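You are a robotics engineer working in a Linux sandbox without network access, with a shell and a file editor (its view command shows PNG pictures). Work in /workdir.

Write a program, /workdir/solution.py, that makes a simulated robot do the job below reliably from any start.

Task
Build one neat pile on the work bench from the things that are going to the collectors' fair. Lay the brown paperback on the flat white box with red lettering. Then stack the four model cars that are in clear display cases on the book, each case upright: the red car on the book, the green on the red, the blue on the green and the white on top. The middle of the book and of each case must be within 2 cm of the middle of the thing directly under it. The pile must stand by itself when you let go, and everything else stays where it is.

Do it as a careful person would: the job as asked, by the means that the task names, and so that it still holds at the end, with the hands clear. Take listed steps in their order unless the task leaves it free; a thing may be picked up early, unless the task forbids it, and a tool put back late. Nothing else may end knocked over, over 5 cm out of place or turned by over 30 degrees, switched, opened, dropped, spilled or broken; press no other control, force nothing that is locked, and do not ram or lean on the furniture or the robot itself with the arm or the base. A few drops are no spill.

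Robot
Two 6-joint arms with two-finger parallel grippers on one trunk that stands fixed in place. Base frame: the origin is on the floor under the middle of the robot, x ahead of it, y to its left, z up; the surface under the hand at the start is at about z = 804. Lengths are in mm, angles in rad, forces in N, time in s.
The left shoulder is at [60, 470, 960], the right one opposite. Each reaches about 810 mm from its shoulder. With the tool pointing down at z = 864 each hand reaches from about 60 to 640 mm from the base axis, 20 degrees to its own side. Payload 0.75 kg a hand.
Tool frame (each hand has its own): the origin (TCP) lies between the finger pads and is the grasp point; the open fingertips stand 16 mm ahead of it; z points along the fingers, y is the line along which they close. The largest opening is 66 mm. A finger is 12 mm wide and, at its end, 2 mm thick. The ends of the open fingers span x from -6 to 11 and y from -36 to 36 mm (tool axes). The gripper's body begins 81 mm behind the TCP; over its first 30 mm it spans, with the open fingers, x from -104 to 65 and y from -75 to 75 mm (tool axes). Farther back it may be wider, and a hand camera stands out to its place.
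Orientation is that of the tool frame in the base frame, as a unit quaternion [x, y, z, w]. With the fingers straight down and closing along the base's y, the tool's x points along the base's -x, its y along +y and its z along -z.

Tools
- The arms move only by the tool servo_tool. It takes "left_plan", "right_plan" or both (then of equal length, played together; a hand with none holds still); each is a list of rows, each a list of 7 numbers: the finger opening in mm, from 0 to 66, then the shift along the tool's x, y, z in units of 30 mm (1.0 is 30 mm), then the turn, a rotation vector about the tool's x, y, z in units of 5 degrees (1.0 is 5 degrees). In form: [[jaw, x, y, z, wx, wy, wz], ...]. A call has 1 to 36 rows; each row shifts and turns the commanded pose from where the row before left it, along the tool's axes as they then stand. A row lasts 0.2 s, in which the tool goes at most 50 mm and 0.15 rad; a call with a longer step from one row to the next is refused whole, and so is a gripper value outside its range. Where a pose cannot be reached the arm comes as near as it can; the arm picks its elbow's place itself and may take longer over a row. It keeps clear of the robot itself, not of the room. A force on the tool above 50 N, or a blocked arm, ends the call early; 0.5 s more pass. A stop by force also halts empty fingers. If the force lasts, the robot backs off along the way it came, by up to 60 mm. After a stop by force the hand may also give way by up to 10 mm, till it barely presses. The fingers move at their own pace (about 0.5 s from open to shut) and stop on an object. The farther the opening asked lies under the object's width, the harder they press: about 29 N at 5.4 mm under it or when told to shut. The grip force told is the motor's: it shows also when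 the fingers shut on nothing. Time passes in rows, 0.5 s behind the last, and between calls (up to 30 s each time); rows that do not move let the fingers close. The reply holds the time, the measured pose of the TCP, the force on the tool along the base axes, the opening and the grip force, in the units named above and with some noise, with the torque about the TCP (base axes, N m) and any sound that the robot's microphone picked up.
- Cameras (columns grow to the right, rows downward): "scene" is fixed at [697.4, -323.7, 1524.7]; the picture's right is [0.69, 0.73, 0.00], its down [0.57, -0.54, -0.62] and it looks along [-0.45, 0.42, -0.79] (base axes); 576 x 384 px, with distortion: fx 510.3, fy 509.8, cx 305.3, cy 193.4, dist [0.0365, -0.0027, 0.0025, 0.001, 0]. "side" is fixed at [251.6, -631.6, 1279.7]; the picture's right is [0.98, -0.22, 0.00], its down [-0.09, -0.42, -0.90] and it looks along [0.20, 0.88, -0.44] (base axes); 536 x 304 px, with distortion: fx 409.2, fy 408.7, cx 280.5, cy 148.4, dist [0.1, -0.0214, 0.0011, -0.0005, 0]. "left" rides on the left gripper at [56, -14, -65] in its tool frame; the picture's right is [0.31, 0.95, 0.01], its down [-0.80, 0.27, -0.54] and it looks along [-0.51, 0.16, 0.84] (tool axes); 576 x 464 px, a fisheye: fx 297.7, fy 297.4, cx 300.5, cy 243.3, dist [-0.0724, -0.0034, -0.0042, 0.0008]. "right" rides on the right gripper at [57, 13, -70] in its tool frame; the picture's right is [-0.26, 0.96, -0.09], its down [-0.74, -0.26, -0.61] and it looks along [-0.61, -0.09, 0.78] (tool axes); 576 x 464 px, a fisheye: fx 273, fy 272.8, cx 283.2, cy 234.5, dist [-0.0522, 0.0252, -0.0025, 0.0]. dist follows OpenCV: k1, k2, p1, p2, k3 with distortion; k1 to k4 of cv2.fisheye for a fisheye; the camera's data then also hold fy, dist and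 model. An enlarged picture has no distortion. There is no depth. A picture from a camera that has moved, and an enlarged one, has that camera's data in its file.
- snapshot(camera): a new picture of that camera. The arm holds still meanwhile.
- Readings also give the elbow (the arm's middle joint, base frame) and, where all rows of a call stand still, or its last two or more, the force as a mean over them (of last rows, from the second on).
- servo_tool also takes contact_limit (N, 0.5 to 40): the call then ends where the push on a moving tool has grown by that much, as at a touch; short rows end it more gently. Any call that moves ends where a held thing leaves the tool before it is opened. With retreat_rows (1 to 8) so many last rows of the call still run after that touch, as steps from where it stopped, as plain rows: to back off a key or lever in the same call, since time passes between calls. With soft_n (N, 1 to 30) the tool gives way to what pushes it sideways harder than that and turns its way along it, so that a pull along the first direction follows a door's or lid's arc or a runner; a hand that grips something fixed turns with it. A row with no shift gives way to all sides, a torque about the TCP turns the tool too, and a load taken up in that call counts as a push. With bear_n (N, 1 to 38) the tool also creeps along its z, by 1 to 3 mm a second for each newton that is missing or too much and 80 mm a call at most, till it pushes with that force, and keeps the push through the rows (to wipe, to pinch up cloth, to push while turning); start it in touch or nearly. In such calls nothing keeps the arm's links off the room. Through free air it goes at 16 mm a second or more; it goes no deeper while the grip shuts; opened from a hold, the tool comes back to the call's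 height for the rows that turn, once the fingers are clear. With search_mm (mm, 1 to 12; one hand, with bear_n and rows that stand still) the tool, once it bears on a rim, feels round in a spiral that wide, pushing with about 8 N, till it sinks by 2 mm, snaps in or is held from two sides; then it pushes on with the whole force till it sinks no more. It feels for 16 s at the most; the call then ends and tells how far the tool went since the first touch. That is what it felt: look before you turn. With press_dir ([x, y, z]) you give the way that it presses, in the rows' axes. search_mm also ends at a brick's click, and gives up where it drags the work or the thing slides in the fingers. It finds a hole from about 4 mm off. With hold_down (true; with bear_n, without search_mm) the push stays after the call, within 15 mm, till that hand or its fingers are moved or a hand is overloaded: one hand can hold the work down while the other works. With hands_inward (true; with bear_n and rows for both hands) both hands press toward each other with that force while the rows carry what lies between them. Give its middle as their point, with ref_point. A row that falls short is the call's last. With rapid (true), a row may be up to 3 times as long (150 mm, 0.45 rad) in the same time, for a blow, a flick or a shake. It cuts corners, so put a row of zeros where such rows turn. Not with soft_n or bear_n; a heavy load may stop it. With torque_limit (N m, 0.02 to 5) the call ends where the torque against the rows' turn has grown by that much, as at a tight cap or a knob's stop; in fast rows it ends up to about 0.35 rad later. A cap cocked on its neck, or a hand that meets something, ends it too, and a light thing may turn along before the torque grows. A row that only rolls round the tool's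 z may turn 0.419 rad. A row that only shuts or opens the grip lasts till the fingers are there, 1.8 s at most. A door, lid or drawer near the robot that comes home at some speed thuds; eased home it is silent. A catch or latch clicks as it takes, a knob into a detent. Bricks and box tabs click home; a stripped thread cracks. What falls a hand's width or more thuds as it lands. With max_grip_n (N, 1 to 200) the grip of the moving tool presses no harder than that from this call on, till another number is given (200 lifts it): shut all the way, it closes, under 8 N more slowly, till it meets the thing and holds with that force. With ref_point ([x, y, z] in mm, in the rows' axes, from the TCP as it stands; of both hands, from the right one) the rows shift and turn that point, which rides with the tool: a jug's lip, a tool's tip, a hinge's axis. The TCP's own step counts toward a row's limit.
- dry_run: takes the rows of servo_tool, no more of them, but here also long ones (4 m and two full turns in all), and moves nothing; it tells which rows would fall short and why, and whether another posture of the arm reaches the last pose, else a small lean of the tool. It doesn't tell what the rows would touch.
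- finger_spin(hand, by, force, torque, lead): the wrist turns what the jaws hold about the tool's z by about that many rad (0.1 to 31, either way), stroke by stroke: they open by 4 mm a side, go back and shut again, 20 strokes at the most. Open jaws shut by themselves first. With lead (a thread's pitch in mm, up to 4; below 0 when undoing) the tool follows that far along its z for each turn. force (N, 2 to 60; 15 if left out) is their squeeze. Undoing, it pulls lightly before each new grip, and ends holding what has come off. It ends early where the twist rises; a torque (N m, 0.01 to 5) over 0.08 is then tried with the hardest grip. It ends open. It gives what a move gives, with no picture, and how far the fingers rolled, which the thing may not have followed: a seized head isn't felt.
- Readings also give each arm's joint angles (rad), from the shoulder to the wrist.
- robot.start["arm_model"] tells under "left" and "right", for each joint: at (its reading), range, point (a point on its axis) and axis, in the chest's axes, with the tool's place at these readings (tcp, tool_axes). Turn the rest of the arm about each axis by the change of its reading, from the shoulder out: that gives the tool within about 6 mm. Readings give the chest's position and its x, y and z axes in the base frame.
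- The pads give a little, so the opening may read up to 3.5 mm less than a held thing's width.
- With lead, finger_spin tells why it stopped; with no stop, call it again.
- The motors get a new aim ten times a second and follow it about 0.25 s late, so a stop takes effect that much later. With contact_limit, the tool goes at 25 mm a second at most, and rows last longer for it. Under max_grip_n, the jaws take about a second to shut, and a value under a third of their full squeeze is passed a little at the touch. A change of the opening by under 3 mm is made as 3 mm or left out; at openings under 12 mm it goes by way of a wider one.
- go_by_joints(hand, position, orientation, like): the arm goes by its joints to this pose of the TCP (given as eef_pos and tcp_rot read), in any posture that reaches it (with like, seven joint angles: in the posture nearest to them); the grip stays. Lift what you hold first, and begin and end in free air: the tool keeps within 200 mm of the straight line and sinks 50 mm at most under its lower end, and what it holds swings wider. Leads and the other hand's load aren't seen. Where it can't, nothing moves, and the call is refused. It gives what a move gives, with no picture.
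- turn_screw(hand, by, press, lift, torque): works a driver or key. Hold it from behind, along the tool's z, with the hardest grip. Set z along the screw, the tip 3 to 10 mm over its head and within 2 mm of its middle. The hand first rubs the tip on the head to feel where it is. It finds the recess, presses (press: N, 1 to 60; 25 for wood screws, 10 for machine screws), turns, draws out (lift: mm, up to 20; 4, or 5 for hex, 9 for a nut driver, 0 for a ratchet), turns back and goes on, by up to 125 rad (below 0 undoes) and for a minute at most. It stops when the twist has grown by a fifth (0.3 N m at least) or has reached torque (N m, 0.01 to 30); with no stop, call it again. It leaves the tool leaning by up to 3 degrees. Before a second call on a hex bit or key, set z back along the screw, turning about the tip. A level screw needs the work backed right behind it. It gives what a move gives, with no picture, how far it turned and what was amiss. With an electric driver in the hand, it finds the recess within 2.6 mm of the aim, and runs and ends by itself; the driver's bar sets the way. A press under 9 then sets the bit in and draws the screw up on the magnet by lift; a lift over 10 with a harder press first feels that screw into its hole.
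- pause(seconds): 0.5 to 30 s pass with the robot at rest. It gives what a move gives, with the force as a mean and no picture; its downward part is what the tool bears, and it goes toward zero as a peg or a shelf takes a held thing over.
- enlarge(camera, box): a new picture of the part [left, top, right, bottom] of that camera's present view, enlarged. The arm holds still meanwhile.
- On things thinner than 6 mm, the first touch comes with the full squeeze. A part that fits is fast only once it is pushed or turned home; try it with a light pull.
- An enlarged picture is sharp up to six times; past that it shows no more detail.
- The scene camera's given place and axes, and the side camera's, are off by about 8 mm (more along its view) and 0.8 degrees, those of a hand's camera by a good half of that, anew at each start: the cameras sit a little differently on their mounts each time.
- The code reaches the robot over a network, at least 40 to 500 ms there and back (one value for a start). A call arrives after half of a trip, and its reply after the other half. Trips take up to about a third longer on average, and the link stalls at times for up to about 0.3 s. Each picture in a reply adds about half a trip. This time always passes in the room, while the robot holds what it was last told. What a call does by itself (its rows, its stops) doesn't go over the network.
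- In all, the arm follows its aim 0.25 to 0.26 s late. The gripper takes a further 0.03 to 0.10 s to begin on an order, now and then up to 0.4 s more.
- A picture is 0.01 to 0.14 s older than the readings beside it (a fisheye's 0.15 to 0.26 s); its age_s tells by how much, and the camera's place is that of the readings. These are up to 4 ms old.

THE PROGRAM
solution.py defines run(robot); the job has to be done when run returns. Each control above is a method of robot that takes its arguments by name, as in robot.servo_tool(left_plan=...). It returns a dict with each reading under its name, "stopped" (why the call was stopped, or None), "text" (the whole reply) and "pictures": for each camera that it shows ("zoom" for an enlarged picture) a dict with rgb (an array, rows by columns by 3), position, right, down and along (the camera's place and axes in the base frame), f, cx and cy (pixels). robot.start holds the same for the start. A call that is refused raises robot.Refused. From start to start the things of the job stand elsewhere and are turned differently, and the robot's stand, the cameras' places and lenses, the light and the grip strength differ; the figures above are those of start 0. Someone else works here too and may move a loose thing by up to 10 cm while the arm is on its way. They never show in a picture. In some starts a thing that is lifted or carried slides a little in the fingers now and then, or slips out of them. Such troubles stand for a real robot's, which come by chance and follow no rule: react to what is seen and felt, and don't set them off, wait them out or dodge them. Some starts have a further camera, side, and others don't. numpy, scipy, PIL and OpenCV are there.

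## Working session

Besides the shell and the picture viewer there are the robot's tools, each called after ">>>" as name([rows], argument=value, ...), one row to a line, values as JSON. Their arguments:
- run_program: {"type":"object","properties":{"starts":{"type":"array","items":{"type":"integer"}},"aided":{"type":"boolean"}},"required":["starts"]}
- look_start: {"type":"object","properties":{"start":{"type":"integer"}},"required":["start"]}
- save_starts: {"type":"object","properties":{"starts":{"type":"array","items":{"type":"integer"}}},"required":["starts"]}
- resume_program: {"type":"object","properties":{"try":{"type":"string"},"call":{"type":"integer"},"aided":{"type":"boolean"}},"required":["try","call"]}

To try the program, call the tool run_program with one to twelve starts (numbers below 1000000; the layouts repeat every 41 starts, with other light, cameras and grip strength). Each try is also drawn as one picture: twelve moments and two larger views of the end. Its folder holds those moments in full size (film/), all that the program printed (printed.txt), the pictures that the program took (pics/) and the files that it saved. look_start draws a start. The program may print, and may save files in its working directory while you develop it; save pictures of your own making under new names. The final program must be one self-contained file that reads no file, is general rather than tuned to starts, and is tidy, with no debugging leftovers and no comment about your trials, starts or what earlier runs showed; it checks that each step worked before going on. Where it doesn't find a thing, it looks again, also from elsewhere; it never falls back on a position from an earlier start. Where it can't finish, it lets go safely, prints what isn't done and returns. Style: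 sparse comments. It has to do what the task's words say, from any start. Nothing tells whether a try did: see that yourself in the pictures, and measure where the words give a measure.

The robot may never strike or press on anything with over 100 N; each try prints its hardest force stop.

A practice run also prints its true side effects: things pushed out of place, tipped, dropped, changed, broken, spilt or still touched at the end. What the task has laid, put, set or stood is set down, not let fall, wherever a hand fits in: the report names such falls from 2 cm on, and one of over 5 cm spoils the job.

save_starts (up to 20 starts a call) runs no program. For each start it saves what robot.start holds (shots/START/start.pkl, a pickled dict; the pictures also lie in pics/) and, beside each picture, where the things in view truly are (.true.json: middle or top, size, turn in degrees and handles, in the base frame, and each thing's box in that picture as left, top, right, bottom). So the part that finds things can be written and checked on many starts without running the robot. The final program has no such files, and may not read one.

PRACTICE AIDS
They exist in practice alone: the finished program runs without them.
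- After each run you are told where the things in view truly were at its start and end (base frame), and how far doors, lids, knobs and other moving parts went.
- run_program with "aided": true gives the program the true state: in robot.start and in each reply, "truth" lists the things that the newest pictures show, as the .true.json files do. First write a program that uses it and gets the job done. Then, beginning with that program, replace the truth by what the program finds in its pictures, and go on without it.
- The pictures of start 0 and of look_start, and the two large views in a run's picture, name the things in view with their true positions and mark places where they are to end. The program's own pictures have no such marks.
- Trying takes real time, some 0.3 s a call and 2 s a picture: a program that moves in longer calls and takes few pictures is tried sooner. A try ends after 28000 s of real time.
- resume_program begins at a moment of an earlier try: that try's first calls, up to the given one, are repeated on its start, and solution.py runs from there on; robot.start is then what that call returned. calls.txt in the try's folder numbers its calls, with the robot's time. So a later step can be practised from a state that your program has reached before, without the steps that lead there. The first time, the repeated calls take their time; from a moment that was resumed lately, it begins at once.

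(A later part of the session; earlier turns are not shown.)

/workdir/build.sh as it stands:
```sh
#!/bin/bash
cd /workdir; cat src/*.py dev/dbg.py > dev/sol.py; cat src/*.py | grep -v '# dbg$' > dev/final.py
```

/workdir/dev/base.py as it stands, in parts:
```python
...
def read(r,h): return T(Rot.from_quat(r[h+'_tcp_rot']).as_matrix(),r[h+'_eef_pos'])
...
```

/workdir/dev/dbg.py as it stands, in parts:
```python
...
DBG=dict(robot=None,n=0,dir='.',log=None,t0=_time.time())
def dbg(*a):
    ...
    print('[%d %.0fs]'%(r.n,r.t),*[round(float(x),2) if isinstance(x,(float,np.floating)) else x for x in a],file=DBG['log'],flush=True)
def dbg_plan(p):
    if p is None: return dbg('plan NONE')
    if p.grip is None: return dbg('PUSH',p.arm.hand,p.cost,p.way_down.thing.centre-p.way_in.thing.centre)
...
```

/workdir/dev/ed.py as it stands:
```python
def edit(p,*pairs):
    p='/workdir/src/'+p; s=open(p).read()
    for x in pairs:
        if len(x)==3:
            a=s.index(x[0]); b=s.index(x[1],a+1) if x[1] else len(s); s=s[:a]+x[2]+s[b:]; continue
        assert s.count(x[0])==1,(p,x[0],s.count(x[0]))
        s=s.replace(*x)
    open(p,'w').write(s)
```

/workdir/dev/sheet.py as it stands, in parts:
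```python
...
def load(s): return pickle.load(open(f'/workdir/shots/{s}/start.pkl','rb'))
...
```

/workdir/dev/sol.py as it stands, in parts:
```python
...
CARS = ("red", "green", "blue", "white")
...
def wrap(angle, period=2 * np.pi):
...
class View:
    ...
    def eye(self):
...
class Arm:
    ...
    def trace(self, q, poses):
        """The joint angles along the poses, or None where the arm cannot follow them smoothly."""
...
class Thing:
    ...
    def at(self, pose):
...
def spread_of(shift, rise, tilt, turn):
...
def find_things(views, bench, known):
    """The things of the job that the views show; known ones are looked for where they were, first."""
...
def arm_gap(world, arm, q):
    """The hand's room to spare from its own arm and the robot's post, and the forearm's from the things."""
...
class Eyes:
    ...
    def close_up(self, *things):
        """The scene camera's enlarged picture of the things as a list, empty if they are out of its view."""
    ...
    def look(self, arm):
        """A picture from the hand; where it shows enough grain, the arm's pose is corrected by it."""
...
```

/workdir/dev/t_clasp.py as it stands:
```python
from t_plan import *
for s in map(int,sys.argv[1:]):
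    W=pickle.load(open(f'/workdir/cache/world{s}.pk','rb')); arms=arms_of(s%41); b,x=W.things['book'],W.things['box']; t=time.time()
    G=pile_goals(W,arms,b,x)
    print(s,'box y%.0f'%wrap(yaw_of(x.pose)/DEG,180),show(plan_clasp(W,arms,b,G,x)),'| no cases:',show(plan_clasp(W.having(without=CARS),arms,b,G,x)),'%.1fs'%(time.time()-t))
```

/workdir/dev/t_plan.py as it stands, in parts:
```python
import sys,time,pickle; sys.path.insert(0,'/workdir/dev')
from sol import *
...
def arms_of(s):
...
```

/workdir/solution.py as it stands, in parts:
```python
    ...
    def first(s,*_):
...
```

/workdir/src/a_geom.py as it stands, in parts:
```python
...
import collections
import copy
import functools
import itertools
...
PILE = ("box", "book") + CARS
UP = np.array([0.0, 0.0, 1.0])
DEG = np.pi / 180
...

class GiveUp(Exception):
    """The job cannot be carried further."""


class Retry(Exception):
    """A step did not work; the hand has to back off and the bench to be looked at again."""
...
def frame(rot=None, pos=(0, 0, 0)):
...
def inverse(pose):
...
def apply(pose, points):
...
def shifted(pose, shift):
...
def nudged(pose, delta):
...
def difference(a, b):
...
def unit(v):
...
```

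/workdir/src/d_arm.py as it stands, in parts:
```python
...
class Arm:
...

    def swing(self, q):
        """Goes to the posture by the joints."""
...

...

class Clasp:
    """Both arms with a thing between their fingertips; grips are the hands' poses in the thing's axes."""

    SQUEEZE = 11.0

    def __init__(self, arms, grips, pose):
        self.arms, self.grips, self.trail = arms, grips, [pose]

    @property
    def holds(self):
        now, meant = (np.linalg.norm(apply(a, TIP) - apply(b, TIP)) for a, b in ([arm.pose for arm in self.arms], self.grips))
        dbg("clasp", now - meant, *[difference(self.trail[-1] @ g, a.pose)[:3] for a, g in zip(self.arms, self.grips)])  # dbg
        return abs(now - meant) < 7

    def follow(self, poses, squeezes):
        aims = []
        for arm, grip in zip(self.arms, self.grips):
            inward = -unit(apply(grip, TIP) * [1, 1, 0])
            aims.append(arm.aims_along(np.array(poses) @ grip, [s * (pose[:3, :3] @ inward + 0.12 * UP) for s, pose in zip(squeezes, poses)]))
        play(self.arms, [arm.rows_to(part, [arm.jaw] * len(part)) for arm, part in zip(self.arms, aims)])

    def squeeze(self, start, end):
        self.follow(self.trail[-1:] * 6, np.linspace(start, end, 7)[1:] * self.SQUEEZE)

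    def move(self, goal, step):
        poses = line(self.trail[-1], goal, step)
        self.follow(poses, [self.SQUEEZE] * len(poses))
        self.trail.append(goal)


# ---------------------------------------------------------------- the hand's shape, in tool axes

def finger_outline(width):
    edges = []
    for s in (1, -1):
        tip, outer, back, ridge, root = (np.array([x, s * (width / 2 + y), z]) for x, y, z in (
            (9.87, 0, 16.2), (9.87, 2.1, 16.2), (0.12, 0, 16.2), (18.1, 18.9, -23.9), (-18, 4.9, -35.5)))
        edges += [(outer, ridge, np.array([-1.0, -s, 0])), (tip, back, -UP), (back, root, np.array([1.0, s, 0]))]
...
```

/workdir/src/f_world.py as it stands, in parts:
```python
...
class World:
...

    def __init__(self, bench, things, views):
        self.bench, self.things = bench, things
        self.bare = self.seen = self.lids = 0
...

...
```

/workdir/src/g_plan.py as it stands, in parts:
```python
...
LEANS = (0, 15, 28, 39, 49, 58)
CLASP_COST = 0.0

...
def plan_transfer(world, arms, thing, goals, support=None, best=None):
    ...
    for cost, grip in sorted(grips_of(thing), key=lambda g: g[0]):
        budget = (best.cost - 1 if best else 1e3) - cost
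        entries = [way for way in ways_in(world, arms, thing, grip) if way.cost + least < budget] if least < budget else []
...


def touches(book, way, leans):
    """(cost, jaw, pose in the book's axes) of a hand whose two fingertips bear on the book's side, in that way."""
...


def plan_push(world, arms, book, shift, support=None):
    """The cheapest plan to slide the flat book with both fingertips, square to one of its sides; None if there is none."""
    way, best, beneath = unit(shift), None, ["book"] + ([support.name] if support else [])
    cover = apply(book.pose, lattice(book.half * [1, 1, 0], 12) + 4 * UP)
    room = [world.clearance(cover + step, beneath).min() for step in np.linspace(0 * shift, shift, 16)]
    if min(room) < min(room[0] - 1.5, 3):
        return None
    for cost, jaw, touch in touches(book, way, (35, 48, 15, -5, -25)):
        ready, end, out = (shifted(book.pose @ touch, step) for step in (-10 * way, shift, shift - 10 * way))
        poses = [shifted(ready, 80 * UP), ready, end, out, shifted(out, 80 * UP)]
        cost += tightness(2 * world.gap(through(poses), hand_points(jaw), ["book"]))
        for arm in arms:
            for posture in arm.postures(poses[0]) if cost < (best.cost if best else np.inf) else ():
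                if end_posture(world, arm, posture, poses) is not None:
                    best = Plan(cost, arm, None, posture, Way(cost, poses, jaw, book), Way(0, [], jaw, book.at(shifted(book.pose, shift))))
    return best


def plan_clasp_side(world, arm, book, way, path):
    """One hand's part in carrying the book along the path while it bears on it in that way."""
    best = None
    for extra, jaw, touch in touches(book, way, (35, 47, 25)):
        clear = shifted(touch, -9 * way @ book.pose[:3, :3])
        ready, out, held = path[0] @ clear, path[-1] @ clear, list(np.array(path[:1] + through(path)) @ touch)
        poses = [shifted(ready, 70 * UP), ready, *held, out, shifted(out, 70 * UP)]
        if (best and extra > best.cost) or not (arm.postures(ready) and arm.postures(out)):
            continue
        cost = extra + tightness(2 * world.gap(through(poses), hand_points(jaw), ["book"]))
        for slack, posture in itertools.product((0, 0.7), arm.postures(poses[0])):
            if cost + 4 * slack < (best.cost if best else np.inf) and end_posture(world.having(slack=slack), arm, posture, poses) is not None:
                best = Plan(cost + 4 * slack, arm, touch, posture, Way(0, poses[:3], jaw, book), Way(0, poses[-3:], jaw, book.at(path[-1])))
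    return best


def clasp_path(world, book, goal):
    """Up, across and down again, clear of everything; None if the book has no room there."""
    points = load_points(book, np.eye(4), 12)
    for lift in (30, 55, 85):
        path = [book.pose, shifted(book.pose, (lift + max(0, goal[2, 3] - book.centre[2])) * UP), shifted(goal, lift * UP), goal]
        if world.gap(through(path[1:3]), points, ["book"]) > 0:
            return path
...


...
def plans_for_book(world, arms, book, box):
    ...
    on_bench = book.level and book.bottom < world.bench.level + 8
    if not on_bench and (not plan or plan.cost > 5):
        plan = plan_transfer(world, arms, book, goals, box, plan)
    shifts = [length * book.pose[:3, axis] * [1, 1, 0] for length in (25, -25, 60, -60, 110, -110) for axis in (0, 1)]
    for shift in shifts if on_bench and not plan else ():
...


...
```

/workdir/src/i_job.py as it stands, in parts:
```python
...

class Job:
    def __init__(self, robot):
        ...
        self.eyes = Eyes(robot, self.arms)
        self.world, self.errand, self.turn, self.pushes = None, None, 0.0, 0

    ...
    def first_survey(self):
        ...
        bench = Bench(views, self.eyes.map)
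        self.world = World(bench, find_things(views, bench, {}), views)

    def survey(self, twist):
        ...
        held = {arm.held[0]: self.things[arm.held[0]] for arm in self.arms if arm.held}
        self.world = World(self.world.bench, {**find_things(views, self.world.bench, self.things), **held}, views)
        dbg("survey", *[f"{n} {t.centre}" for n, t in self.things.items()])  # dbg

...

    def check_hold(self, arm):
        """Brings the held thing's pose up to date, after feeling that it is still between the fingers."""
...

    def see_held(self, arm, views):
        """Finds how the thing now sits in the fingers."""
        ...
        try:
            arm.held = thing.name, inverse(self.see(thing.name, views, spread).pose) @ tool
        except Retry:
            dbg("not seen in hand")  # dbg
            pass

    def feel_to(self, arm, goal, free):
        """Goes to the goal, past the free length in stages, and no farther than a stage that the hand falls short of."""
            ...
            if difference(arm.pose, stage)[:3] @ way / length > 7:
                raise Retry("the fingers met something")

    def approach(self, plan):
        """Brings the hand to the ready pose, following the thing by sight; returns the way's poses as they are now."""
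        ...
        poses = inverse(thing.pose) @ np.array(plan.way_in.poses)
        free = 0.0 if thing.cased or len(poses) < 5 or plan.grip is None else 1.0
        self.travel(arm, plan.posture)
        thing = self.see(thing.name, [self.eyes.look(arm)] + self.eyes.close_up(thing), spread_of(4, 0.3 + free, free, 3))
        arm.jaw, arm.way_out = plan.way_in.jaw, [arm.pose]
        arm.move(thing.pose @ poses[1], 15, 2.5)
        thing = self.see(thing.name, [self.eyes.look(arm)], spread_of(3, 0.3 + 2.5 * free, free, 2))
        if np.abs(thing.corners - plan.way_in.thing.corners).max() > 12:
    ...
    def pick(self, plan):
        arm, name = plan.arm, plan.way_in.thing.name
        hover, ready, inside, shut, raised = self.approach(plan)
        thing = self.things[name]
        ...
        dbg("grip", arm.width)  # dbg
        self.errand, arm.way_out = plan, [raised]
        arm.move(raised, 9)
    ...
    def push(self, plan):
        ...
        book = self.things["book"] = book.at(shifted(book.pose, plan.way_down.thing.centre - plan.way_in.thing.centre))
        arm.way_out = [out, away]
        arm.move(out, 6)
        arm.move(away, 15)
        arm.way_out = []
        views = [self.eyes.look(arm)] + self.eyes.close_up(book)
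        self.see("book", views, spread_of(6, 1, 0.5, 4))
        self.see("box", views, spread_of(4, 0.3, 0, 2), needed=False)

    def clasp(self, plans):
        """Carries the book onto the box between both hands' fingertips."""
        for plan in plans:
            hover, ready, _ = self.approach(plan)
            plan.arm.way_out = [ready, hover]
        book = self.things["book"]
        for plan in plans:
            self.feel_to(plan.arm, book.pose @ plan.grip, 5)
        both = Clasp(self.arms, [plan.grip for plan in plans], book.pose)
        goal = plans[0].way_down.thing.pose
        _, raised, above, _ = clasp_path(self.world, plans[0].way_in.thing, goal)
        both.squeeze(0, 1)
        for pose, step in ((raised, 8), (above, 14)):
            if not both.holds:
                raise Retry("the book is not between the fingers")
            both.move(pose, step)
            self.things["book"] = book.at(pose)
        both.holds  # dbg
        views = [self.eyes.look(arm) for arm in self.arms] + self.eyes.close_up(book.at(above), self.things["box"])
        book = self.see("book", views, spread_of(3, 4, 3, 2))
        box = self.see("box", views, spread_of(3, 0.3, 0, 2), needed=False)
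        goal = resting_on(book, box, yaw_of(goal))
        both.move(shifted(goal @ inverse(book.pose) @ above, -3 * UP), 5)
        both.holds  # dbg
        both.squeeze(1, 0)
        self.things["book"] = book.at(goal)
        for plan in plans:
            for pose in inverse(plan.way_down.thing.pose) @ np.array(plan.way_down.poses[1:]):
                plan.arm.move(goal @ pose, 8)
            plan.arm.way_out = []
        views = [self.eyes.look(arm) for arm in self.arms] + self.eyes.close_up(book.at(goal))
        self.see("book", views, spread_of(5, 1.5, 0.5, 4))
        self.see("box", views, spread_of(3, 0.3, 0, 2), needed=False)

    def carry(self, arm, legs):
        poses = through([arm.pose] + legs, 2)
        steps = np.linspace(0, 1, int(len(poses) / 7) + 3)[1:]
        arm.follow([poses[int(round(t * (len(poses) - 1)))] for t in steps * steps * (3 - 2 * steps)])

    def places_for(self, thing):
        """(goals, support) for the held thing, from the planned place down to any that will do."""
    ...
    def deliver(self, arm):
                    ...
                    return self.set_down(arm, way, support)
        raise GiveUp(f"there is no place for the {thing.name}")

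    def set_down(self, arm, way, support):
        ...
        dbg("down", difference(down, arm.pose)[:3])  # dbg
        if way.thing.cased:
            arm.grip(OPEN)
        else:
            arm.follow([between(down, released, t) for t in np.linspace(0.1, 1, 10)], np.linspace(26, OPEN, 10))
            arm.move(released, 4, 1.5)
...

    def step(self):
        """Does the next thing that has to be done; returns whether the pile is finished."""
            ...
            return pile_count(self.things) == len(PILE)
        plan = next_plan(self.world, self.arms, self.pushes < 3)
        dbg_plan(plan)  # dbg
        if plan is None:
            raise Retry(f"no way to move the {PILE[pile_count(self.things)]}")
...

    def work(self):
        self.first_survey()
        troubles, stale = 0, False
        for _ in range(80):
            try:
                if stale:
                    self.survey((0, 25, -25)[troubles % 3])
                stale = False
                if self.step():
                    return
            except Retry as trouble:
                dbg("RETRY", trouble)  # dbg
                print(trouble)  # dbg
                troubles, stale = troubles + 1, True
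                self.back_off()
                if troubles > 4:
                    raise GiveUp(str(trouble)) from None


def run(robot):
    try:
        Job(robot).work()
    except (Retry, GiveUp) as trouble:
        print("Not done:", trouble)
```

```bash
cd /workdir && cp dev/stub.py solution.py && cat > /tmp/e1.py <<'E'
import sys; sys.path.insert(0,'/workdir/dev')
from ed import edit
edit('d_arm.py',
("class Clasp:","# ---------------------------------------------------------------- the hand's shape",'''class Clasp:
    """Both arms with a thing between one pad of each; grips are the hands' poses in the thing's axes."""

    SQUEEZE = 7.0

    def __init__(self, arms, grips):
        self.arms, self.grips = arms, grips

    @property
    def pose(self):
        poses = [arm.pose @ inverse(grip) for arm, grip in zip(self.arms, self.grips)]
        return between(*poses, 0.5)

    @property
    def holds(self):
        now, meant = (np.linalg.norm(apply(a, TIP) - apply(b, TIP)) for a, b in ([arm.pose for arm in self.arms], self.grips))
        dbg("clasp", now - meant)  # dbg
        return now > meant - 4

    def follow(self, poses, shares):
        aims = []
        for arm, grip in zip(self.arms, self.grips):
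            push = self.SQUEEZE * (unit(grip[:3, 2] * [1, 1, 0]) + 0.25 * UP)
            aims.append(arm.aims_along(np.array(poses) @ grip, [s * pose[:3, :3] @ push for s, pose in zip(shares, poses)]))
        play(self.arms, [arm.rows_to(part, [OPEN] * len(part)) for arm, part in zip(self.arms, aims)])

    def squeeze(self, start, end):
        self.follow([self.pose] * 5, np.linspace(start, end, 6)[1:])

    def move(self, goal, step):
        if not self.holds:
            raise Retry("the book is not between the fingers")
        poses = line(self.pose, goal, step)
        self.follow(poses, np.ones(len(poses)))


'''),
)
edit('f_world.py',
("def __init__(self, bench, things, views):\n        self.bench, self.things = bench, things","def __init__(self, bench, things, views, failed_grasps):\n        self.bench, self.things, self.failed_grasps = bench, things, failed_grasps"),
)
edit('g_plan.py',
("def touches(","def clasp_path(",'''def plan_push(world, arms, book, shift, support=None):
    """The cheapest plan to slide the flat book with both fingertips, square to one of its sides; None if there is none."""
    way, best, beneath = unit(shift), None, ["book"] + ([support.name] if support else [])
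    cover = apply(book.pose, lattice(book.half * [1, 1, 0], 12) + 4 * UP)
    room = [world.clearance(cover + step, beneath).min() for step in np.linspace(0 * shift, shift, 16)]
    if min(room) < min(room[0] - 1.5, 3):
        return None
    for lean, roll, jaw in itertools.product((35, 55, 15, -5, -25), (0, np.pi), (OPEN, 40.0, 20.0)):
        rot = tool_rot(np.arctan2(way[1], way[0]), lean * DEG, roll)
        touch = frame(rot, book.centre - rot @ TIP)
        points = apply(touch, hand_points(jaw)[:, :3])
        touch = shifted(touch, ((book.corners @ way).min() - (points[points[:, 2] < book.top + 2] @ way).max()) * way)
        ready, end, out = (shifted(touch, step) for step in (-12 * way, shift, shift - 12 * way))
        poses = [shifted(ready, 80 * UP), ready, end, out, shifted(out, 80 * UP)]
        cost = tightness(2 * world.gap(through(poses), hand_points(jaw), ["book"])) + ((lean - 35) / 40) ** 2 + (OPEN - jaw) / 15
        for arm in arms:
            for posture in arm.postures(poses[0]) if cost < (best.cost if best else np.inf) else ():
                if end_posture(world, arm, posture, poses) is not None:
                    best = Plan(cost, arm, None, posture, Way(cost, poses, jaw, book), Way(0, [], jaw, book.at(shifted(book.pose, shift))))
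    return best


def plan_clasp_side(world, arm, book, way, path):
    """One hand's part in carrying the book along the path; its lower pad bears on the book in that way (the book's axes)."""
    best = None
    for lean, upper in itertools.product((30, 20, 41, 52), (1, -1)):
        rot = tool_rot(np.arctan2(way[1], way[0]), lean * DEG, upper * np.pi / 2)
        touch = frame(rot, -(book.half + 1) * way - UP - rot @ (TIP - [0, upper * OPEN / 2, 0]))
        ready, out = (pose @ shifted(touch, -12 * way) for pose in (path[0], path[-1]))
        poses = [shifted(ready, 70 * UP), ready, *(np.array(path[:1] + through(path)) @ touch), out, shifted(out, 70 * UP)]
        if not (arm.postures(ready) and arm.postures(out)):
            continue
        cost = ((lean - 30) / 20) ** 2 + tightness(2 * world.gap(through(poses), hand_points(OPEN), ["book"]))
        for slack, posture in itertools.product((0, 0.7), arm.postures(poses[0])):
            total, room = cost + 4 * slack, world.having(slack=max(slack, world.slack))
            if total < (best.cost if best else np.inf) and end_posture(room, arm, posture, poses) is not None:
                best = Plan(total, arm, touch, posture, Way(0, poses[:3], OPEN, book), Way(0, poses[-3:], OPEN, book.at(path[-1])))
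    return best


'''),
("CLASP_COST = 0.0","CLASP_COST = 5.0"),
("(not plan or plan.cost > 5)","(not plan or plan.cost > CLASP_COST + 2)"),
("        budget = (best.cost - 1",'''        cost += 8 * sum(np.linalg.norm(difference(thing.pose @ grip, pose) * [1, 1, 1, 60, 60, 60]) < 25 for pose in world.failed_grasps)
        budget = (best.cost - 1'''),
)
edit('i_job.py',
("self.world, self.errand, self.turn, self.pushes = None, None, 0.0, 0","self.world, self.errand, self.turn = None, None, 0.0\n        self.pushes, self.planless = 0, 0"),
("find_things(views, bench, {}), views)","find_things(views, bench, {}), views, [])"),
("        self.world = World(self.world.bench, {**find_things(views, self.world.bench, self.things), **held}, views)",
"        things = {**find_things(views, self.world.bench, self.things), **held}\n        self.world = World(self.world.bench, things, views, self.world.failed_grasps)"),
("def approach(self, plan):","def approach(self, plan, tilting=False):"),
("        free = 0.0 if thing.cased or len(poses) < 5 or plan.grip is None else 1.0\n",""),
("spread_of(4, 0.3 + free, free, 3)","spread_of(4, 0.3 + tilting, tilting, 3)"),
("spread_of(3, 0.3 + 2.5 * free, free, 2)","spread_of(3, 0.3 + 2.5 * tilting, tilting, 2)"),
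("hover, ready, inside, shut, raised = self.approach(plan)","hover, ready, inside, shut, raised = self.approach(plan, tilting=name == \"book\")"),
('''                raise Retry("the fingers met something")''','''                self.world.failed_grasps.append(goal)
                raise Retry("the fingers met something")'''),
("self.errand, arm.way_out = plan, [raised]","self.errand = plan._replace(way_in=plan.way_in._replace(poses=[hover, ready, inside, shut, raised]))\n        arm.way_out = [raised]"),
("""        arm.way_out = [out, away]
        arm.move(out, 6)
        arm.move(away, 15)
        arm.way_out = []
        views = [self.eyes.look(arm)] + self.eyes.close_up(book)
        self.see("book", views, spread_of(6, 1, 0.5, 4))
        self.see("box", views, spread_of(4, 0.3, 0, 2), needed=False)
""","""        arm.way_out = [out, away]
        self.leave([arm], book, self.things["box"])
"""),
("    def clasp(self","    def carry(self",'''    def clasp(self, plans):
        """Carries the book onto the box between one pad of each hand."""
        for plan in plans:
            hover, ready, _ = self.approach(plan)
            plan.arm.way_out = [ready, hover]
        book, box = self.things["book"], self.things["box"]
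        for plan in plans:
            self.feel_to(plan.arm, between(plan.arm.pose, book.pose @ plan.grip, 0.7), 4)
        both = Clasp(self.arms, [plan.grip for plan in plans])
        _, raised, over, goal = clasp_path(self.world.having(slack=2), book, plans[0].way_down.thing.pose)
        way_back = [book.pose]
        try:
            both.squeeze(0, 1)
            for pose, step in ((raised, 7), (over, 12)):
                both.move(pose, step)
                way_back.insert(0, pose)
            self.things["book"] = book.at(both.pose)
            views = [self.eyes.look(arm) for arm in self.arms] + self.eyes.close_up(book.at(over), box)
            book = self.see("book", views, spread_of(3, 3, 3, 2))
            goal = resting_on(book, self.see("box", views, spread_of(3, 0.3, 0, 2), needed=False), yaw_of(goal))
            both.move(nudged(both.pose, difference(book.pose, shifted(goal, -3 * UP)) * [1, 1, 1, 0, 0, 1]), 4)
        except Retry:
            for pose in way_back:
                both.move(pose, 8)
            raise
        finally:
            for arm in self.arms:
                out = shifted(arm.pose, -9 * unit(arm.pose[:3, 2] * [1, 1, 0]))
                arm.way_out = [out, shifted(out, 70 * UP)]
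            both.squeeze(1, 0)
        self.things["book"] = book.at(goal)
        self.leave(self.arms, book.at(goal), box)

    def leave(self, arms, thing, support):
        """Takes the hands away from the thing and sees where it and its support now are."""
        for arm in arms:
            arm.withdraw()
        views = [self.eyes.look(arm) for arm in arms] + self.eyes.close_up(thing, support or thing)
        self.see(thing.name, views, spread_of(5, 1.5, 0.5, 4))
        if support:
            self.see(support.name, views, spread_of(3, 0.3, 0, 2), needed=False)

'''),
('''        raise GiveUp(f"there is no place for the {thing.name}")
''','''        self.put_back(arm)
        raise Retry(f"there is no place for the {thing.name}")

    def let_go(self, arm, shut, opened_pose, way_out):
        """Opens the hand; round the book it sinks meanwhile, so that the lower finger lets it down."""
        if self.things[arm.held[0]].cased:
            arm.grip(OPEN)
        else:
            arm.follow([between(shut, opened_pose, t) for t in np.linspace(0.1, 1, 10)], np.linspace(26, OPEN, 10))
            arm.move(opened_pose, 4, 1.5)
        arm.held, arm.way_out = None, way_out

    def put_back(self, arm):
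        hover, ready, inside, shut, raised = self.errand.way_in.poses
        self.things[arm.held[0]] = self.errand.way_in.thing
        arm.move(raised, 12)
        arm.move(shut, 6)
        self.let_go(arm, shut, inside, [ready, hover])
'''),
("""        if way.thing.cased:
            arm.grip(OPEN)
        else:
            arm.follow([between(down""","    def step(",'''        self.let_go(arm, down, released, [out, away])
        self.things[name] = ways[0].thing
        self.leave([arm], ways[0].thing, support)

    def back_off(self):
        """After trouble, takes the hands out into the open, with whatever they still hold."""
        for arm, _ in itertools.product(self.arms, range(3)):
            with contextlib.suppress(Retry):
                if arm.held and not self.holds(arm):
                    arm.held = None
                if not arm.held and arm.jaw < 15:
                    arm.grip(OPEN)
                arm.withdraw()

'''),
("    def check_hold(","    def see_held(",'''    def holds(self, arm):
        name, grip = arm.held
        return -5 < arm.width - 2 * self.things[name].half[np.argmax(np.abs(grip[:3, 1]))] < 4

    def check_hold(self, arm):
        """Brings the held thing's pose up to date, after feeling that it is still between the fingers."""
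        name, grip = arm.held
        if not self.holds(arm):
            raise Retry(f"the {name} is not properly held")
        self.things[name] = self.things[name].at(arm.pose @ inverse(grip))
        return self.things[name]

'''),
("""        try:
            arm.held = thing.name, inverse(self.see(thing.name, views, spread).pose) @ tool
        except Retry:
            dbg("not seen in hand")  # dbg
            pass
""","""        with contextlib.suppress(Retry):
            arm.held = thing.name, inverse(self.see(thing.name, views, spread).pose) @ tool
"""),
("""        plan = next_plan(self.world, self.arms, self.pushes < 3)
        dbg_plan(plan)  # dbg
""","""        plan = next_plan(self.world.having(slack=min(self.planless / 2, 1)), self.arms, self.pushes < 3)
        dbg_plan(plan, self)  # dbg
        self.planless = 0 if plan else self.planless + 1
"""),
("    def work(",None,'''    def work(self):
        """Returns None once the pile stands, or else the trouble that ended the work."""
        self.first_survey()
        troubles, stale = [], False
        for _ in range(MOST_STEPS):
            try:
                if stale:
                    self.survey((0, 25, -25)[len(troubles) % 3])
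                stale = False
                if self.step():
                    return None
            except Retry as trouble:
                dbg("RETRY", trouble)  # dbg
                print(trouble)  # dbg
                troubles, stale = troubles + [str(trouble)], True
                self.back_off()
                if len(troubles) >= MOST_TROUBLES or troubles[-4:] == troubles[-1:] * 4:
                    return troubles[-1]
        return "too many steps"

    def finish(self):
        """Leaves the hands empty and away from the bench."""
        for arm in self.arms:
            with contextlib.suppress(Retry):
                if arm.held:
                    self.put_back(arm)
        self.back_off()
        with contextlib.suppress(Retry):
            self.park()


def run(robot):
    job = Job(robot)
    trouble = job.work()
    job.finish()
    if trouble:
        print(f"Not done ({trouble}). Not on the pile:", ", ".join(PILE[max(pile_count(job.things), 1):]))
'''),
("class Job:","MOST_STEPS, MOST_TROUBLES = 70, 12\n\n\nclass Job:"),
)
edit('d_arm.py',
("    def swing(self",'''    def withdraw(self):
        """Goes through the poses of its way out, slowly to the first."""
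        for step in [7] + [14] * len(self.way_out):
            if self.way_out:
                self.move(self.way_out.pop(0), step)

    def swing(self'''))
edit('a_geom.py',("import copy\n","import contextlib\nimport copy\n"),('class GiveUp(Exception):\n    """The job cannot be carried further."""\n\n\n',''))
s=open('/workdir/dev/dbg.py').read()
s=s.replace("def dbg_plan(p):\n","""def dbg_plan(p,job):
    if DBG['robot'] is not None:
        import pickle; DBG['k']=DBG.get('k',0)+1; arms=[copy.copy(a) for a in job.arms]
        for a in arms: a.robot=None
        if p is None or DBG['k']==1 or p.cost>12: pickle.dump((job.world,arms),open('%s/w%d.pk'%(DBG['dir'],DBG['k']),'wb'))
""")
open('/workdir/dev/dbg.py','w').write(s+"World.failed_grasps=[]\n")
E
python /tmp/e1.py && ./build.sh && cd dev && export OMP_NUM_THREADS=1 && python t_clasp.py 1 2 4 5 11 14 16 23 27 33 35 40; python t_plan.py 16
```

```text
1 box y22 NONE | no cases: NONE 0.5s
2 box y61 NONE | no cases: NONE 0.4s
4 box y85 NONE | no cases: NONE 0.4s
5 box y-76 NONE | no cases: NONE 0.4s
11 box y-53 NONE | no cases: NONE 0.5s
14 box y83 NONE | no cases: NONE 0.1s
16 box y48 NONE | no cases: NONE 0.4s
23 box y-59 NONE | no cases: NONE 0.2s
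27 box y76 NONE | no cases: NONE 0.4s
33 box y88 NONE | no cases: NONE 0.6s
35 box y81 NONE | no cases: NONE 0.3s
40 box y-59 NONE | no cases: NONE 0.5s
16 box y48 NONE
```

```bash
cd /workdir/dev && export OMP_NUM_THREADS=1 && cat > t_clasp2.py <<'E'
from t_plan import *
def why(W,arm,q,poses):
    P=poses[:1]+through(poses); path=arm.trace(q,P)
    if path is None: return 'trace%d/%d'%(next(k for k in range(1,len(P)+1) if arm.trace(q,P[:k]) is None),len(P))
    if np.abs(path)[:,4].min()<.12: return 'sing'
    if min(arm_gap(W,arm,q) for q in path)<-5: return 'self%d'%min(arm_gap(W,arm,q) for q in path)
    return 'ok' if end_posture(W.having(slack=.7),arm,q,poses) is not None else 'lim'
if __name__=='__main__':
  for s in map(int,sys.argv[1:]):
    W=pickle.load(open(f'/workdir/cache/world{s}.pk','rb')).having(without=CARS); arms=arms_of(s%41); b,x=W.things['book'],W.things['box']
    goal=min((g for c,g in pile_goals(W,arms,b,x) if c==0),key=lambda g:abs(wrap(yaw_of(g)-yaw_of(b.pose))))
    path=clasp_path(W,b,goal); print(s,b.centre,goal[:3,3],path is not None)
    if not path: continue
    for arm,way in zip(arms,np.outer((1,-1),[-np.sign(b.pose[1,0]),0,0])):
        out=[]
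        for lean,upper in itertools.product((30,20,41),(1,-1)):
            rot = tool_rot(np.arctan2(way[1], way[0]), lean * DEG, upper * np.pi / 2)
            touch = frame(rot, -(b.half + 1) * way - UP - rot @ (TIP - [0, upper * OPEN / 2, 0]))
            held=list(np.array(path)@touch)
            out.append('g%s r%d %s'%([round(W.gap(h,hand_points(OPEN),['book'])) for h in held[::3]],max(np.linalg.norm(apply(p,-arm.links[2]*UP)-arm.shoulder) for p in held),[why(W,arm,q,held) for q in arm.postures(held[0])]))
        print('  ',arm.hand,*out,sep=' | ')
E
python t_clasp2.py 16 2; grep -n "way, footprint" -A8 ../src/g_plan.py
```

```text
16 [322.1 161.3 810.4] [310.7 -50.8 841. ] True
   | left | g[6, 30] r548 ['trace4/18', 'ok'] | g[6, 30] r558 ['ok', 'trace4/18'] | g[6, 30] r556 ['ok'] | g[6, 30] r565 ['ok'] | g[6, 30] r541 ['trace14/18', 'ok'] | g[6, 30] r551 ['ok', 'trace13/18']
   | right | g[6, 30] r537 ['ok', 'trace4/17'] | g[6, 30] r534 ['ok', 'trace3/16'] | g[6, 30] r573 ['ok'] | g[6, 30] r571 ['ok'] | g[-2, 30] r497 ['trace16/17', 'trace9/17'] | g[-1, 30] r495 ['ok', 'trace8/16']
2 [395.2 216.1 848.7] [276.6 167.6 831.7] True
   | left | g[1, 16] r358 ['ok'] | g[1, 17] r367 ['ok'] | g[2, 23] r373 ['ok'] | g[2, 23] r381 ['ok'] | g[0, 7] r345 ['ok', 'ok'] | g[0, 9] r354 ['ok', 'ok']
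   | right | g[54, 30] r631 [] | g[54, 30] r626 [] | g[54, 30] r663 [] | g[54, 30] r658 [] | g[54, 30] r598 ['trace3/12', 'trace3/12'] | g[54, 30] r592 ['ok', 'trace8/12']
218:        way, footprint = sign * book.pose[:3, axis], apply(goal, lattice(book.half * [1, 1, 0], 12) + 4 * UP)
219-        cost = CLASP_COST + extra + tightness(world.clearance(footprint, ["book", support.name]).min() - 3)
220-        if max(way[1], sign * goal[1, axis]) > -0.3 or cost >= (best.cost if best else np.inf):
221-            continue
222-        path = clasp_path(world, book, goal)
223-        left = path and plan_clasp_side(world, arms[0], book, way, path)
224-        right = left and plan_clasp_side(world, arms[1], book, -way, path)
225-        if right and cost + left.cost + right.cost < (best.cost if best else np.inf):
226-            best = left._replace(cost=cost + left.cost + right.cost, partner=right)
```

```bash
cd /workdir && cat > /tmp/e1.py <<'E'
import sys; sys.path.insert(0,'/workdir/dev')
from ed import edit
edit('g_plan.py',
("way, footprint = sign * book.pose[:3, axis], apply","way, footprint = sign * np.eye(3)[axis], apply"),
("if max(way[1], sign * goal[1, axis]) > -0.3","if max(sign * book.pose[1, axis], sign * goal[1, axis]) > -0.3"),
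("for length in (25, -25, 60, -60, 110, -110)","for length in (25, -25, 60, -60, 110, -110, 170, -170)"),
)
E
python /tmp/e1.py && ./build.sh && cd dev && export OMP_NUM_THREADS=1 && python t_clasp.py 1 2 4 5 11 14 16 23 27 33 35 40 | grep CLASP; python t_plan.py 16 2 40
```

```text
1 box y22 NONE | no cases: CLASP c10.1 [(0, 30, 66), (0, 20, 66)] y22 0.8s
16 box y48 CLASP c10.2 [(0, 30, 66), (0, 20, 66)] y-42 | no cases: CLASP c5.2 [(0, 30, 66), (0, 20, 66)] y48 0.3s
40 box y-59 CLASP c20.5 [(0, 52, 66), (0, 41, 66)] y-89 | no cases: CLASP c11.5 [(0, 52, 66), (0, 41, 66)] y31 0.3s
16 box y48 red l c23(16 1) [26  0] p62>62 j57 z824 y0 | CLASP c10.2 [(0, 30, 66), (0, 20, 66)] y-42 | red l c0(0 0) [-1  0] p75>75 z875 y-42 | green l c1(1 0) [-2  0] p62>62 z922 y-42 | blue r c0(0 0) [0 0] p90>90 z969 y-42 | white r c0(0 0) [1 0] p75>75 z1016 y-42
2 box y61 white r c2(0 0) [-12   0] p62>62 z814 y-45 18s | blue r c0(0 0) [0 0] p90>90 z814 y-90 16s | book r c18(0 16) [-62  17] p12>25 z832 y-89 15s | red l c0(0 0) [0 0] p90>90 z866 y-89 | green l c1(0 0) [-2  0] p62>62 z913 y-89 | blue r c1(0 0) [3 0] p51>51 z960 y-89 | white r c2(0 0) [-3  0] p41>41 z1007 y-89
40 box y-59 CLASP c20.5 [(0, 52, 66), (0, 41, 66)] y-89 14s | red l c9(3 0) [27  0] p75>75 j61 z884 y-89 | green r c1(0 0) [2 0] p62>62 z931 y-89 | blue r c1(0 0) [2 0] p62>62 z978 y-89 | white r c1(0 0) [2 0] p62>62 z1025 y-89
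```

>>> run_program(starts=[16,40,11,1])

```text
start 16: the program ran to its end; ended at 416 s after 349 calls; force stops 1, the hardest at 58 N; side effects: none; picture: runs/018_start16/film.png
truly, at the start (base frame, mm): paperback middle [317.0, 160.0, 813.0], turned 168.0 degrees; document box middle [307.0, -52.0, 817.0], turned 48.0 degrees; cased model car middle [456.0, 55.0, 826.0], turned -10.0 degrees; cased model car middle [458.0, -1.0, 826.0], turned -3.0 degrees; cased model car middle [329.0, -391.0, 826.0], turned -104.0 degrees; cased model car middle [394.0, -193.0, 826.0], turned -89.0 degrees; parts box middle [432.0, 239.0, 827.0], turned -91.0 degrees; dull fastback body shell middle [529.0, 179.0, 811.0], turned -30.0 degrees; paint jar cap middle [579.0, -83.0, 843.0], turned -100.0 degrees; paint jar middle [579.0, -83.0, 819.0], turned -100.0 degrees; dull van body shell middle [618.0, 5.0, 816.0], turned -56.0 degrees; paint jar cap middle [601.0, -148.0, 843.0], turned -125.0 degrees; paint jar middle [601.0, -148.0, 819.0], turned -125.0 degrees; wheel axle middle [666.0, 229.0, 811.0], turned -74.0 degrees; wheel axle middle [664.0, 248.0, 811.0], turned -74.0 degrees; wheel axle middle [655.0, 266.0, 811.0], turned -74.0 degrees
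truly, at the end (base frame, mm): paperback middle [308.0, -49.0, 843.0], turned 99.0 degrees; document box middle [310.0, -48.0, 817.0], turned 48.0 degrees; cased model car middle [309.0, -50.0, 878.0], turned -41.0 degrees; cased model car middle [309.0, -52.0, 925.0], turned -41.0 degrees; cased model car middle [309.0, -52.0, 972.0], turned -40.0 degrees; cased model car middle [309.0, -53.0, 1019.0], turned -40.0 degrees; resin window mould middle [514.0, -464.0, 809.0], turned -132.0 degrees; parts box middle [432.0, 239.0, 827.0], turned -91.0 degrees; rebuilt sedan middle [561.0, 414.0, 814.0], turned -57.0 degrees; flat rechargeable battery middle [556.0, -373.0, 810.0], turned 19.0 degrees; flat rechargeable battery middle [531.0, -306.0, 810.0], turned -62.0 degrees; resin window mould middle [549.0, -589.0, 809.0], turned -86.0 degrees
truly, parts that move: rear wheels turns from 0 (shut) to 360 (open) degrees: -0 at the start, -0 to -0 on the way, -0 at the end; front wheels turns from 0 (shut) to 360 (open) degrees: -0 at the start, -0 to -0 on the way, -0 at the end; front wheels turns from 0 (shut) to 360 (open) degrees: -0 at the start, -0 to -0 on the way, -0 at the end; rear wheels turns from 0 (shut) to 360 (open) degrees: -0 at the start, -0 to -0 on the way, -0 at the end; front wheels turns from 0 (shut) to 360 (open) degrees: -0 at the start, -0 to -0 on the way, -0 at the end; rear wheels turns from 0 (shut) to 360 (open) degrees: -0 at the start, -0 to -0 on the way, -0 at the end; battery contact spring slides from 0 (shut) to 2 (open) mm: -0 at the start, -0 to -0 on the way, -0 at the end; press lever turns from 0 (shut) to 85 (open) degrees: -0 at the start, -0 to -0 on the way, -0 at the end
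a move was stopped: stopped in row 1 (left hand): the force on the tool passed its limit at 58 N (the readings are from after the stop); the commanded pose is now the measured one

start 40: the program ran to its end; ended at 743 s after 491 calls; force stops 0; side effects: none; picture: runs/018_start40/film.png
truly, at the start (base frame, mm): paperback middle [364.0, 267.0, 859.0], turned 1.0 degrees; document box middle [298.0, 90.0, 823.0], turned 121.0 degrees; cased model car middle [434.0, 189.0, 832.0], turned 6.0 degrees; cased model car middle [489.0, 16.0, 832.0], turned 14.0 degrees; cased model car middle [325.0, -158.0, 832.0], turned -90.0 degrees; cased model car middle [498.0, -207.0, 832.0], turned -99.0 degrees; parts box middle [413.0, 284.0, 835.0], turned -89.0 degrees; dull fastback body shell middle [559.0, 188.0, 817.0], turned -120.0 degrees; paint jar cap middle [605.0, -55.0, 849.0], turned -98.0 degrees; flat rechargeable battery middle [575.0, -204.0, 816.0], turned 17.0 degrees; paint jar cap middle [616.0, -147.0, 849.0], turned -57.0 degrees; paint jar middle [605.0, -55.0, 825.0], turned -98.0 degrees; paint jar middle [616.0, -147.0, 825.0], turned -57.0 degrees; dull van body shell middle [615.0, 75.0, 822.0], turned -93.0 degrees; flat rechargeable battery middle [588.0, -264.0, 816.0], turned -51.0 degrees
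truly, at the end (base frame, mm): paperback middle [301.0, 88.0, 849.0], turned 156.0 degrees; document box middle [298.0, 90.0, 823.0], turned 121.0 degrees; cased model car middle [300.0, 85.0, 884.0], turned 37.0 degrees; cased model car middle [302.0, 86.0, 931.0], turned 36.0 degrees; cased model car middle [304.0, 87.0, 978.0], turned -143.0 degrees; cased model car middle [303.0, 86.0, 1025.0], turned -142.0 degrees; parts box middle [421.0, 285.0, 835.0], turned -89.0 degrees; resin window mould middle [548.0, -443.0, 815.0], turned -89.0 degrees; rear wheels middle [548.0, 536.0, 824.0], turned to -0.0 degrees (shut 0.0, open 360.0); front wheels middle [556.0, 491.0, 824.0], turned to -0.0 degrees (shut 0.0, open 360.0); resin window mould middle [550.0, -513.0, 815.0], turned -79.0 degrees; rebuilt coupe middle [552.0, 513.0, 818.0], turned -79.0 degrees; rear wheels middle [589.0, 436.0, 826.0], turned to -0.0 degrees (shut 0.0, open 360.0)
truly, parts that move: rear wheels turns from 0 (shut) to 360 (open) degrees: -0 at the start, -0 to -0 on the way, -0 at the end; front wheels turns from 0 (shut) to 360 (open) degrees: -0 at the start, -0 to -0 on the way, -0 at the end; rear wheels turns from 0 (shut) to 360 (open) degrees: -0 at the start, -0 to -0 on the way, -0 at the end; front wheels turns from 0 (shut) to 360 (open) degrees: -0 at the start, -0 to -0 on the way, -0 at the end; front wheels turns from 0 (shut) to 360 (open) degrees: -0 at the start, -0 to -0 on the way, -0 at the end; press lever turns from 0 (shut) to 85 (open) degrees: -0 at the start, -0 to -0 on the way, -0 at the end; buffer switch turns from -12 (shut) to 12 (open) degrees: -12 at the start, -12 to -12 on the way, -12 at the end; rear wheels turns from 0 (shut) to 360 (open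) degrees: -0 at the start, -0 to -0 on the way, -0 at the end
the left arm cannot follow its path
the book is not between the fingers
the book is not between the fingers

start 11: the program ran to its end; ended at 424 s after 295 calls; force stops 0; side effects: none; picture: runs/018_start11/film.png
truly, at the start (base frame, mm): paperback middle [453.0, 253.0, 846.0], turned 93.0 degrees; document box middle [339.0, 72.0, 816.0], turned 128.0 degrees; cased model car middle [540.0, 95.0, 824.0], turned -7.0 degrees; cased model car middle [501.0, -7.0, 824.0], turned 7.0 degrees; cased model car middle [395.0, -196.0, 824.0], turned -89.0 degrees; cased model car middle [562.0, -92.0, 824.0], turned -80.0 degrees; parts box middle [449.0, 344.0, 826.0], turned -87.0 degrees; paint jar cap middle [626.0, -30.0, 841.0], turned -53.0 degrees; paint jar middle [626.0, -30.0, 818.0], turned -53.0 degrees; flat rechargeable battery middle [641.0, -165.0, 808.0], turned -33.0 degrees; flat rechargeable battery middle [637.0, -238.0, 808.0], turned 4.0 degrees; dull van body shell middle [640.0, 212.0, 815.0], turned -155.0 degrees; flat rechargeable battery middle [638.0, -278.0, 808.0], turned 10.0 degrees; dull fastback body shell middle [609.0, 348.0, 809.0], turned -110.0 degrees; resin window mould middle [591.0, -370.0, 808.0], turned -79.0 degrees; rebuilt sedan middle [524.0, 457.0, 812.0], turned -108.0 degrees
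truly, at the end (base frame, mm): paperback middle [384.0, 220.0, 812.0], turned 21.0 degrees; document box middle [335.0, 67.0, 816.0], turned 130.0 degrees; cased model car middle [540.0, 95.0, 824.0], turned -7.0 degrees; cased model car middle [501.0, -7.0, 824.0], turned 7.0 degrees; cased model car middle [395.0, -196.0, 824.0], turned -89.0 degrees; cased model car middle [562.0, -92.0, 824.0], turned -80.0 degrees; parts box middle [451.0, 347.0, 826.0], turned -86.0 degrees; front wheels middle [517.0, 434.0, 818.0], turned to -0.0 degrees (shut 0.0, open 360.0); rebuilt sedan middle [524.0, 457.0, 812.0], turned -108.0 degrees; rear wheels middle [531.0, 479.0, 818.0], turned to -0.0 degrees (shut 0.0, open 360.0); resin window mould middle [545.0, -470.0, 808.0], turned -81.0 degrees; rear wheels middle [569.0, 551.0, 816.0], turned to -0.0 degrees (shut 0.0, open 360.0)
truly, parts that move: rear wheels turns from 0 (shut) to 360 (open) degrees: -0 at the start, -0 to -0 on the way, -0 at the end; front wheels turns from 0 (shut) to 360 (open) degrees: -0 at the start, -0 to -0 on the way, -0 at the end; rear wheels turns from 0 (shut) to 360 (open) degrees: -0 at the start, -0 to -0 on the way, -0 at the end; rear wheels turns from 0 (shut) to 360 (open) degrees: -0 at the start, -0 to -0 on the way, -0 at the end; front wheels turns from 0 (shut) to 360 (open) degrees: -0 at the start, -0 to -0 on the way, -0 at the end; front wheels turns from 0 (shut) to 360 (open) degrees: -0 at the start, -0 to -0 on the way, -0 at the end; sealer switch turns from -12 (shut) to 12 (open) degrees: -12 at the start, -12 to -12 on the way, -12 at the end; battery contact spring slides from 0 (shut) to 2 (open) mm: -0 at the start, -0 to -0 on the way, -0 at the end
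a move was stopped: stopped in row 8 (left hand): the held thing left the tool; the commanded pose is now the measured one
no way to move the book
no way to move the book
no way to move the book
no way to move the book
Not done (no way to move the book). Not on the pile: book, red, green, blue, white

start 1: the program ran to its end; ended at 1325 s after 842 calls; force stops 3, the hardest at 50 N; side effects: safe papers tipped; safe papers on the floor; safe papers was pushed out of place; picture: runs/018_start1/film.png
truly, at the start (base frame, mm): paperback middle [481.0, 132.0, 845.0], turned 85.0 degrees; document box middle [332.0, 105.0, 814.0], turned 22.0 degrees; cased model car middle [494.0, -9.0, 822.0], turned 10.0 degrees; cased model car middle [564.0, -76.0, 822.0], turned -3.0 degrees; cased model car middle [380.0, -314.0, 822.0], turned -110.0 degrees; cased model car middle [425.0, -171.0, 822.0], turned -102.0 degrees; flat rechargeable battery middle [548.0, -315.0, 806.0], turned -30.0 degrees; paint jar cap middle [595.0, -194.0, 839.0], turned -121.0 degrees; paint jar middle [595.0, -194.0, 816.0], turned -121.0 degrees; scrap sedan middle [640.0, 611.0, 810.0], turned -105.0 degrees; flat rechargeable battery middle [601.0, -379.0, 806.0], turned -4.0 degrees; paint jar cap middle [655.0, -183.0, 839.0], turned -143.0 degrees; charged rechargeable battery middle [551.0, -454.0, 806.0], turned -24.0 degrees; paint jar middle [655.0, -183.0, 816.0], turned -143.0 degrees; torn mould middle [642.0, 818.0, 806.0], turned -107.0 degrees; scrap coupe middle [688.0, 708.0, 809.0], turned -89.0 degrees
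truly, at the end (base frame, mm): paperback middle [468.0, 39.0, 810.0], turned 94.0 degrees; document box middle [386.0, 167.0, 14.0], turned 149.0 degrees; cased model car middle [320.0, -142.0, 822.0], turned 92.0 degrees; cased model car middle [489.0, -369.0, 822.0], turned -45.0 degrees; cased model car middle [380.0, -314.0, 822.0], turned -110.0 degrees; cased model car middle [425.0, -171.0, 822.0], turned -102.0 degrees; charged rechargeable battery middle [551.0, -454.0, 806.0], turned -24.0 degrees; parts box middle [491.0, 252.0, 824.0], turned -92.0 degrees; resin window mould middle [544.0, -585.0, 806.0], turned -85.0 degrees
truly, parts that move: front wheels turns from 0 (shut) to 360 (open) degrees: -0 at the start, -0 to -0 on the way, -0 at the end; rear wheels turns from 0 (shut) to 360 (open) degrees: -0 at the start, -0 to -0 on the way, -0 at the end; front wheels turns from 0 (shut) to 360 (open) degrees: -0 at the start, -0 to -0 on the way, -0 at the end; rear wheels turns from 0 (shut) to 360 (open) degrees: -0 at the start, -0 to -0 on the way, -0 at the end; front wheels turns from 0 (shut) to 360 (open) degrees: -0 at the start, -0 to -0 on the way, -0 at the end; rear wheels turns from 0 (shut) to 360 (open) degrees: -0 at the start, -0 to -0 on the way, -0 at the end; battery contact spring slides from 0 (shut) to 2 (open) mm: -0 at the start, -0 to -0 on the way, -0 at the end; press lever turns from 0 (shut) to 85 (open) degrees: -0 at the start, -0 to -0 on the way, -0 at the end
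a move was stopped: stopped in row 7 (right hand): the force on the tool passed its limit at 50 N (the readings are from after the stop); the commanded pose is now the measured one
a move was stopped: stopped in row 6 (right hand): the force on the tool passed its limit at 50 N (the readings are from after the stop); the commanded pose is now the measured one
a move was stopped: stopped in row 8 (right hand): the force on the tool passed its limit at 50 N (the readings are from after the stop); the commanded pose is now the measured one
there is no place for the book
the book is not where it should be
the book is not where it should be
not found: box
not found: box
not found: box
not found: box
Not done (not found: box). Not on the pile: book, red, green, blue, white
```

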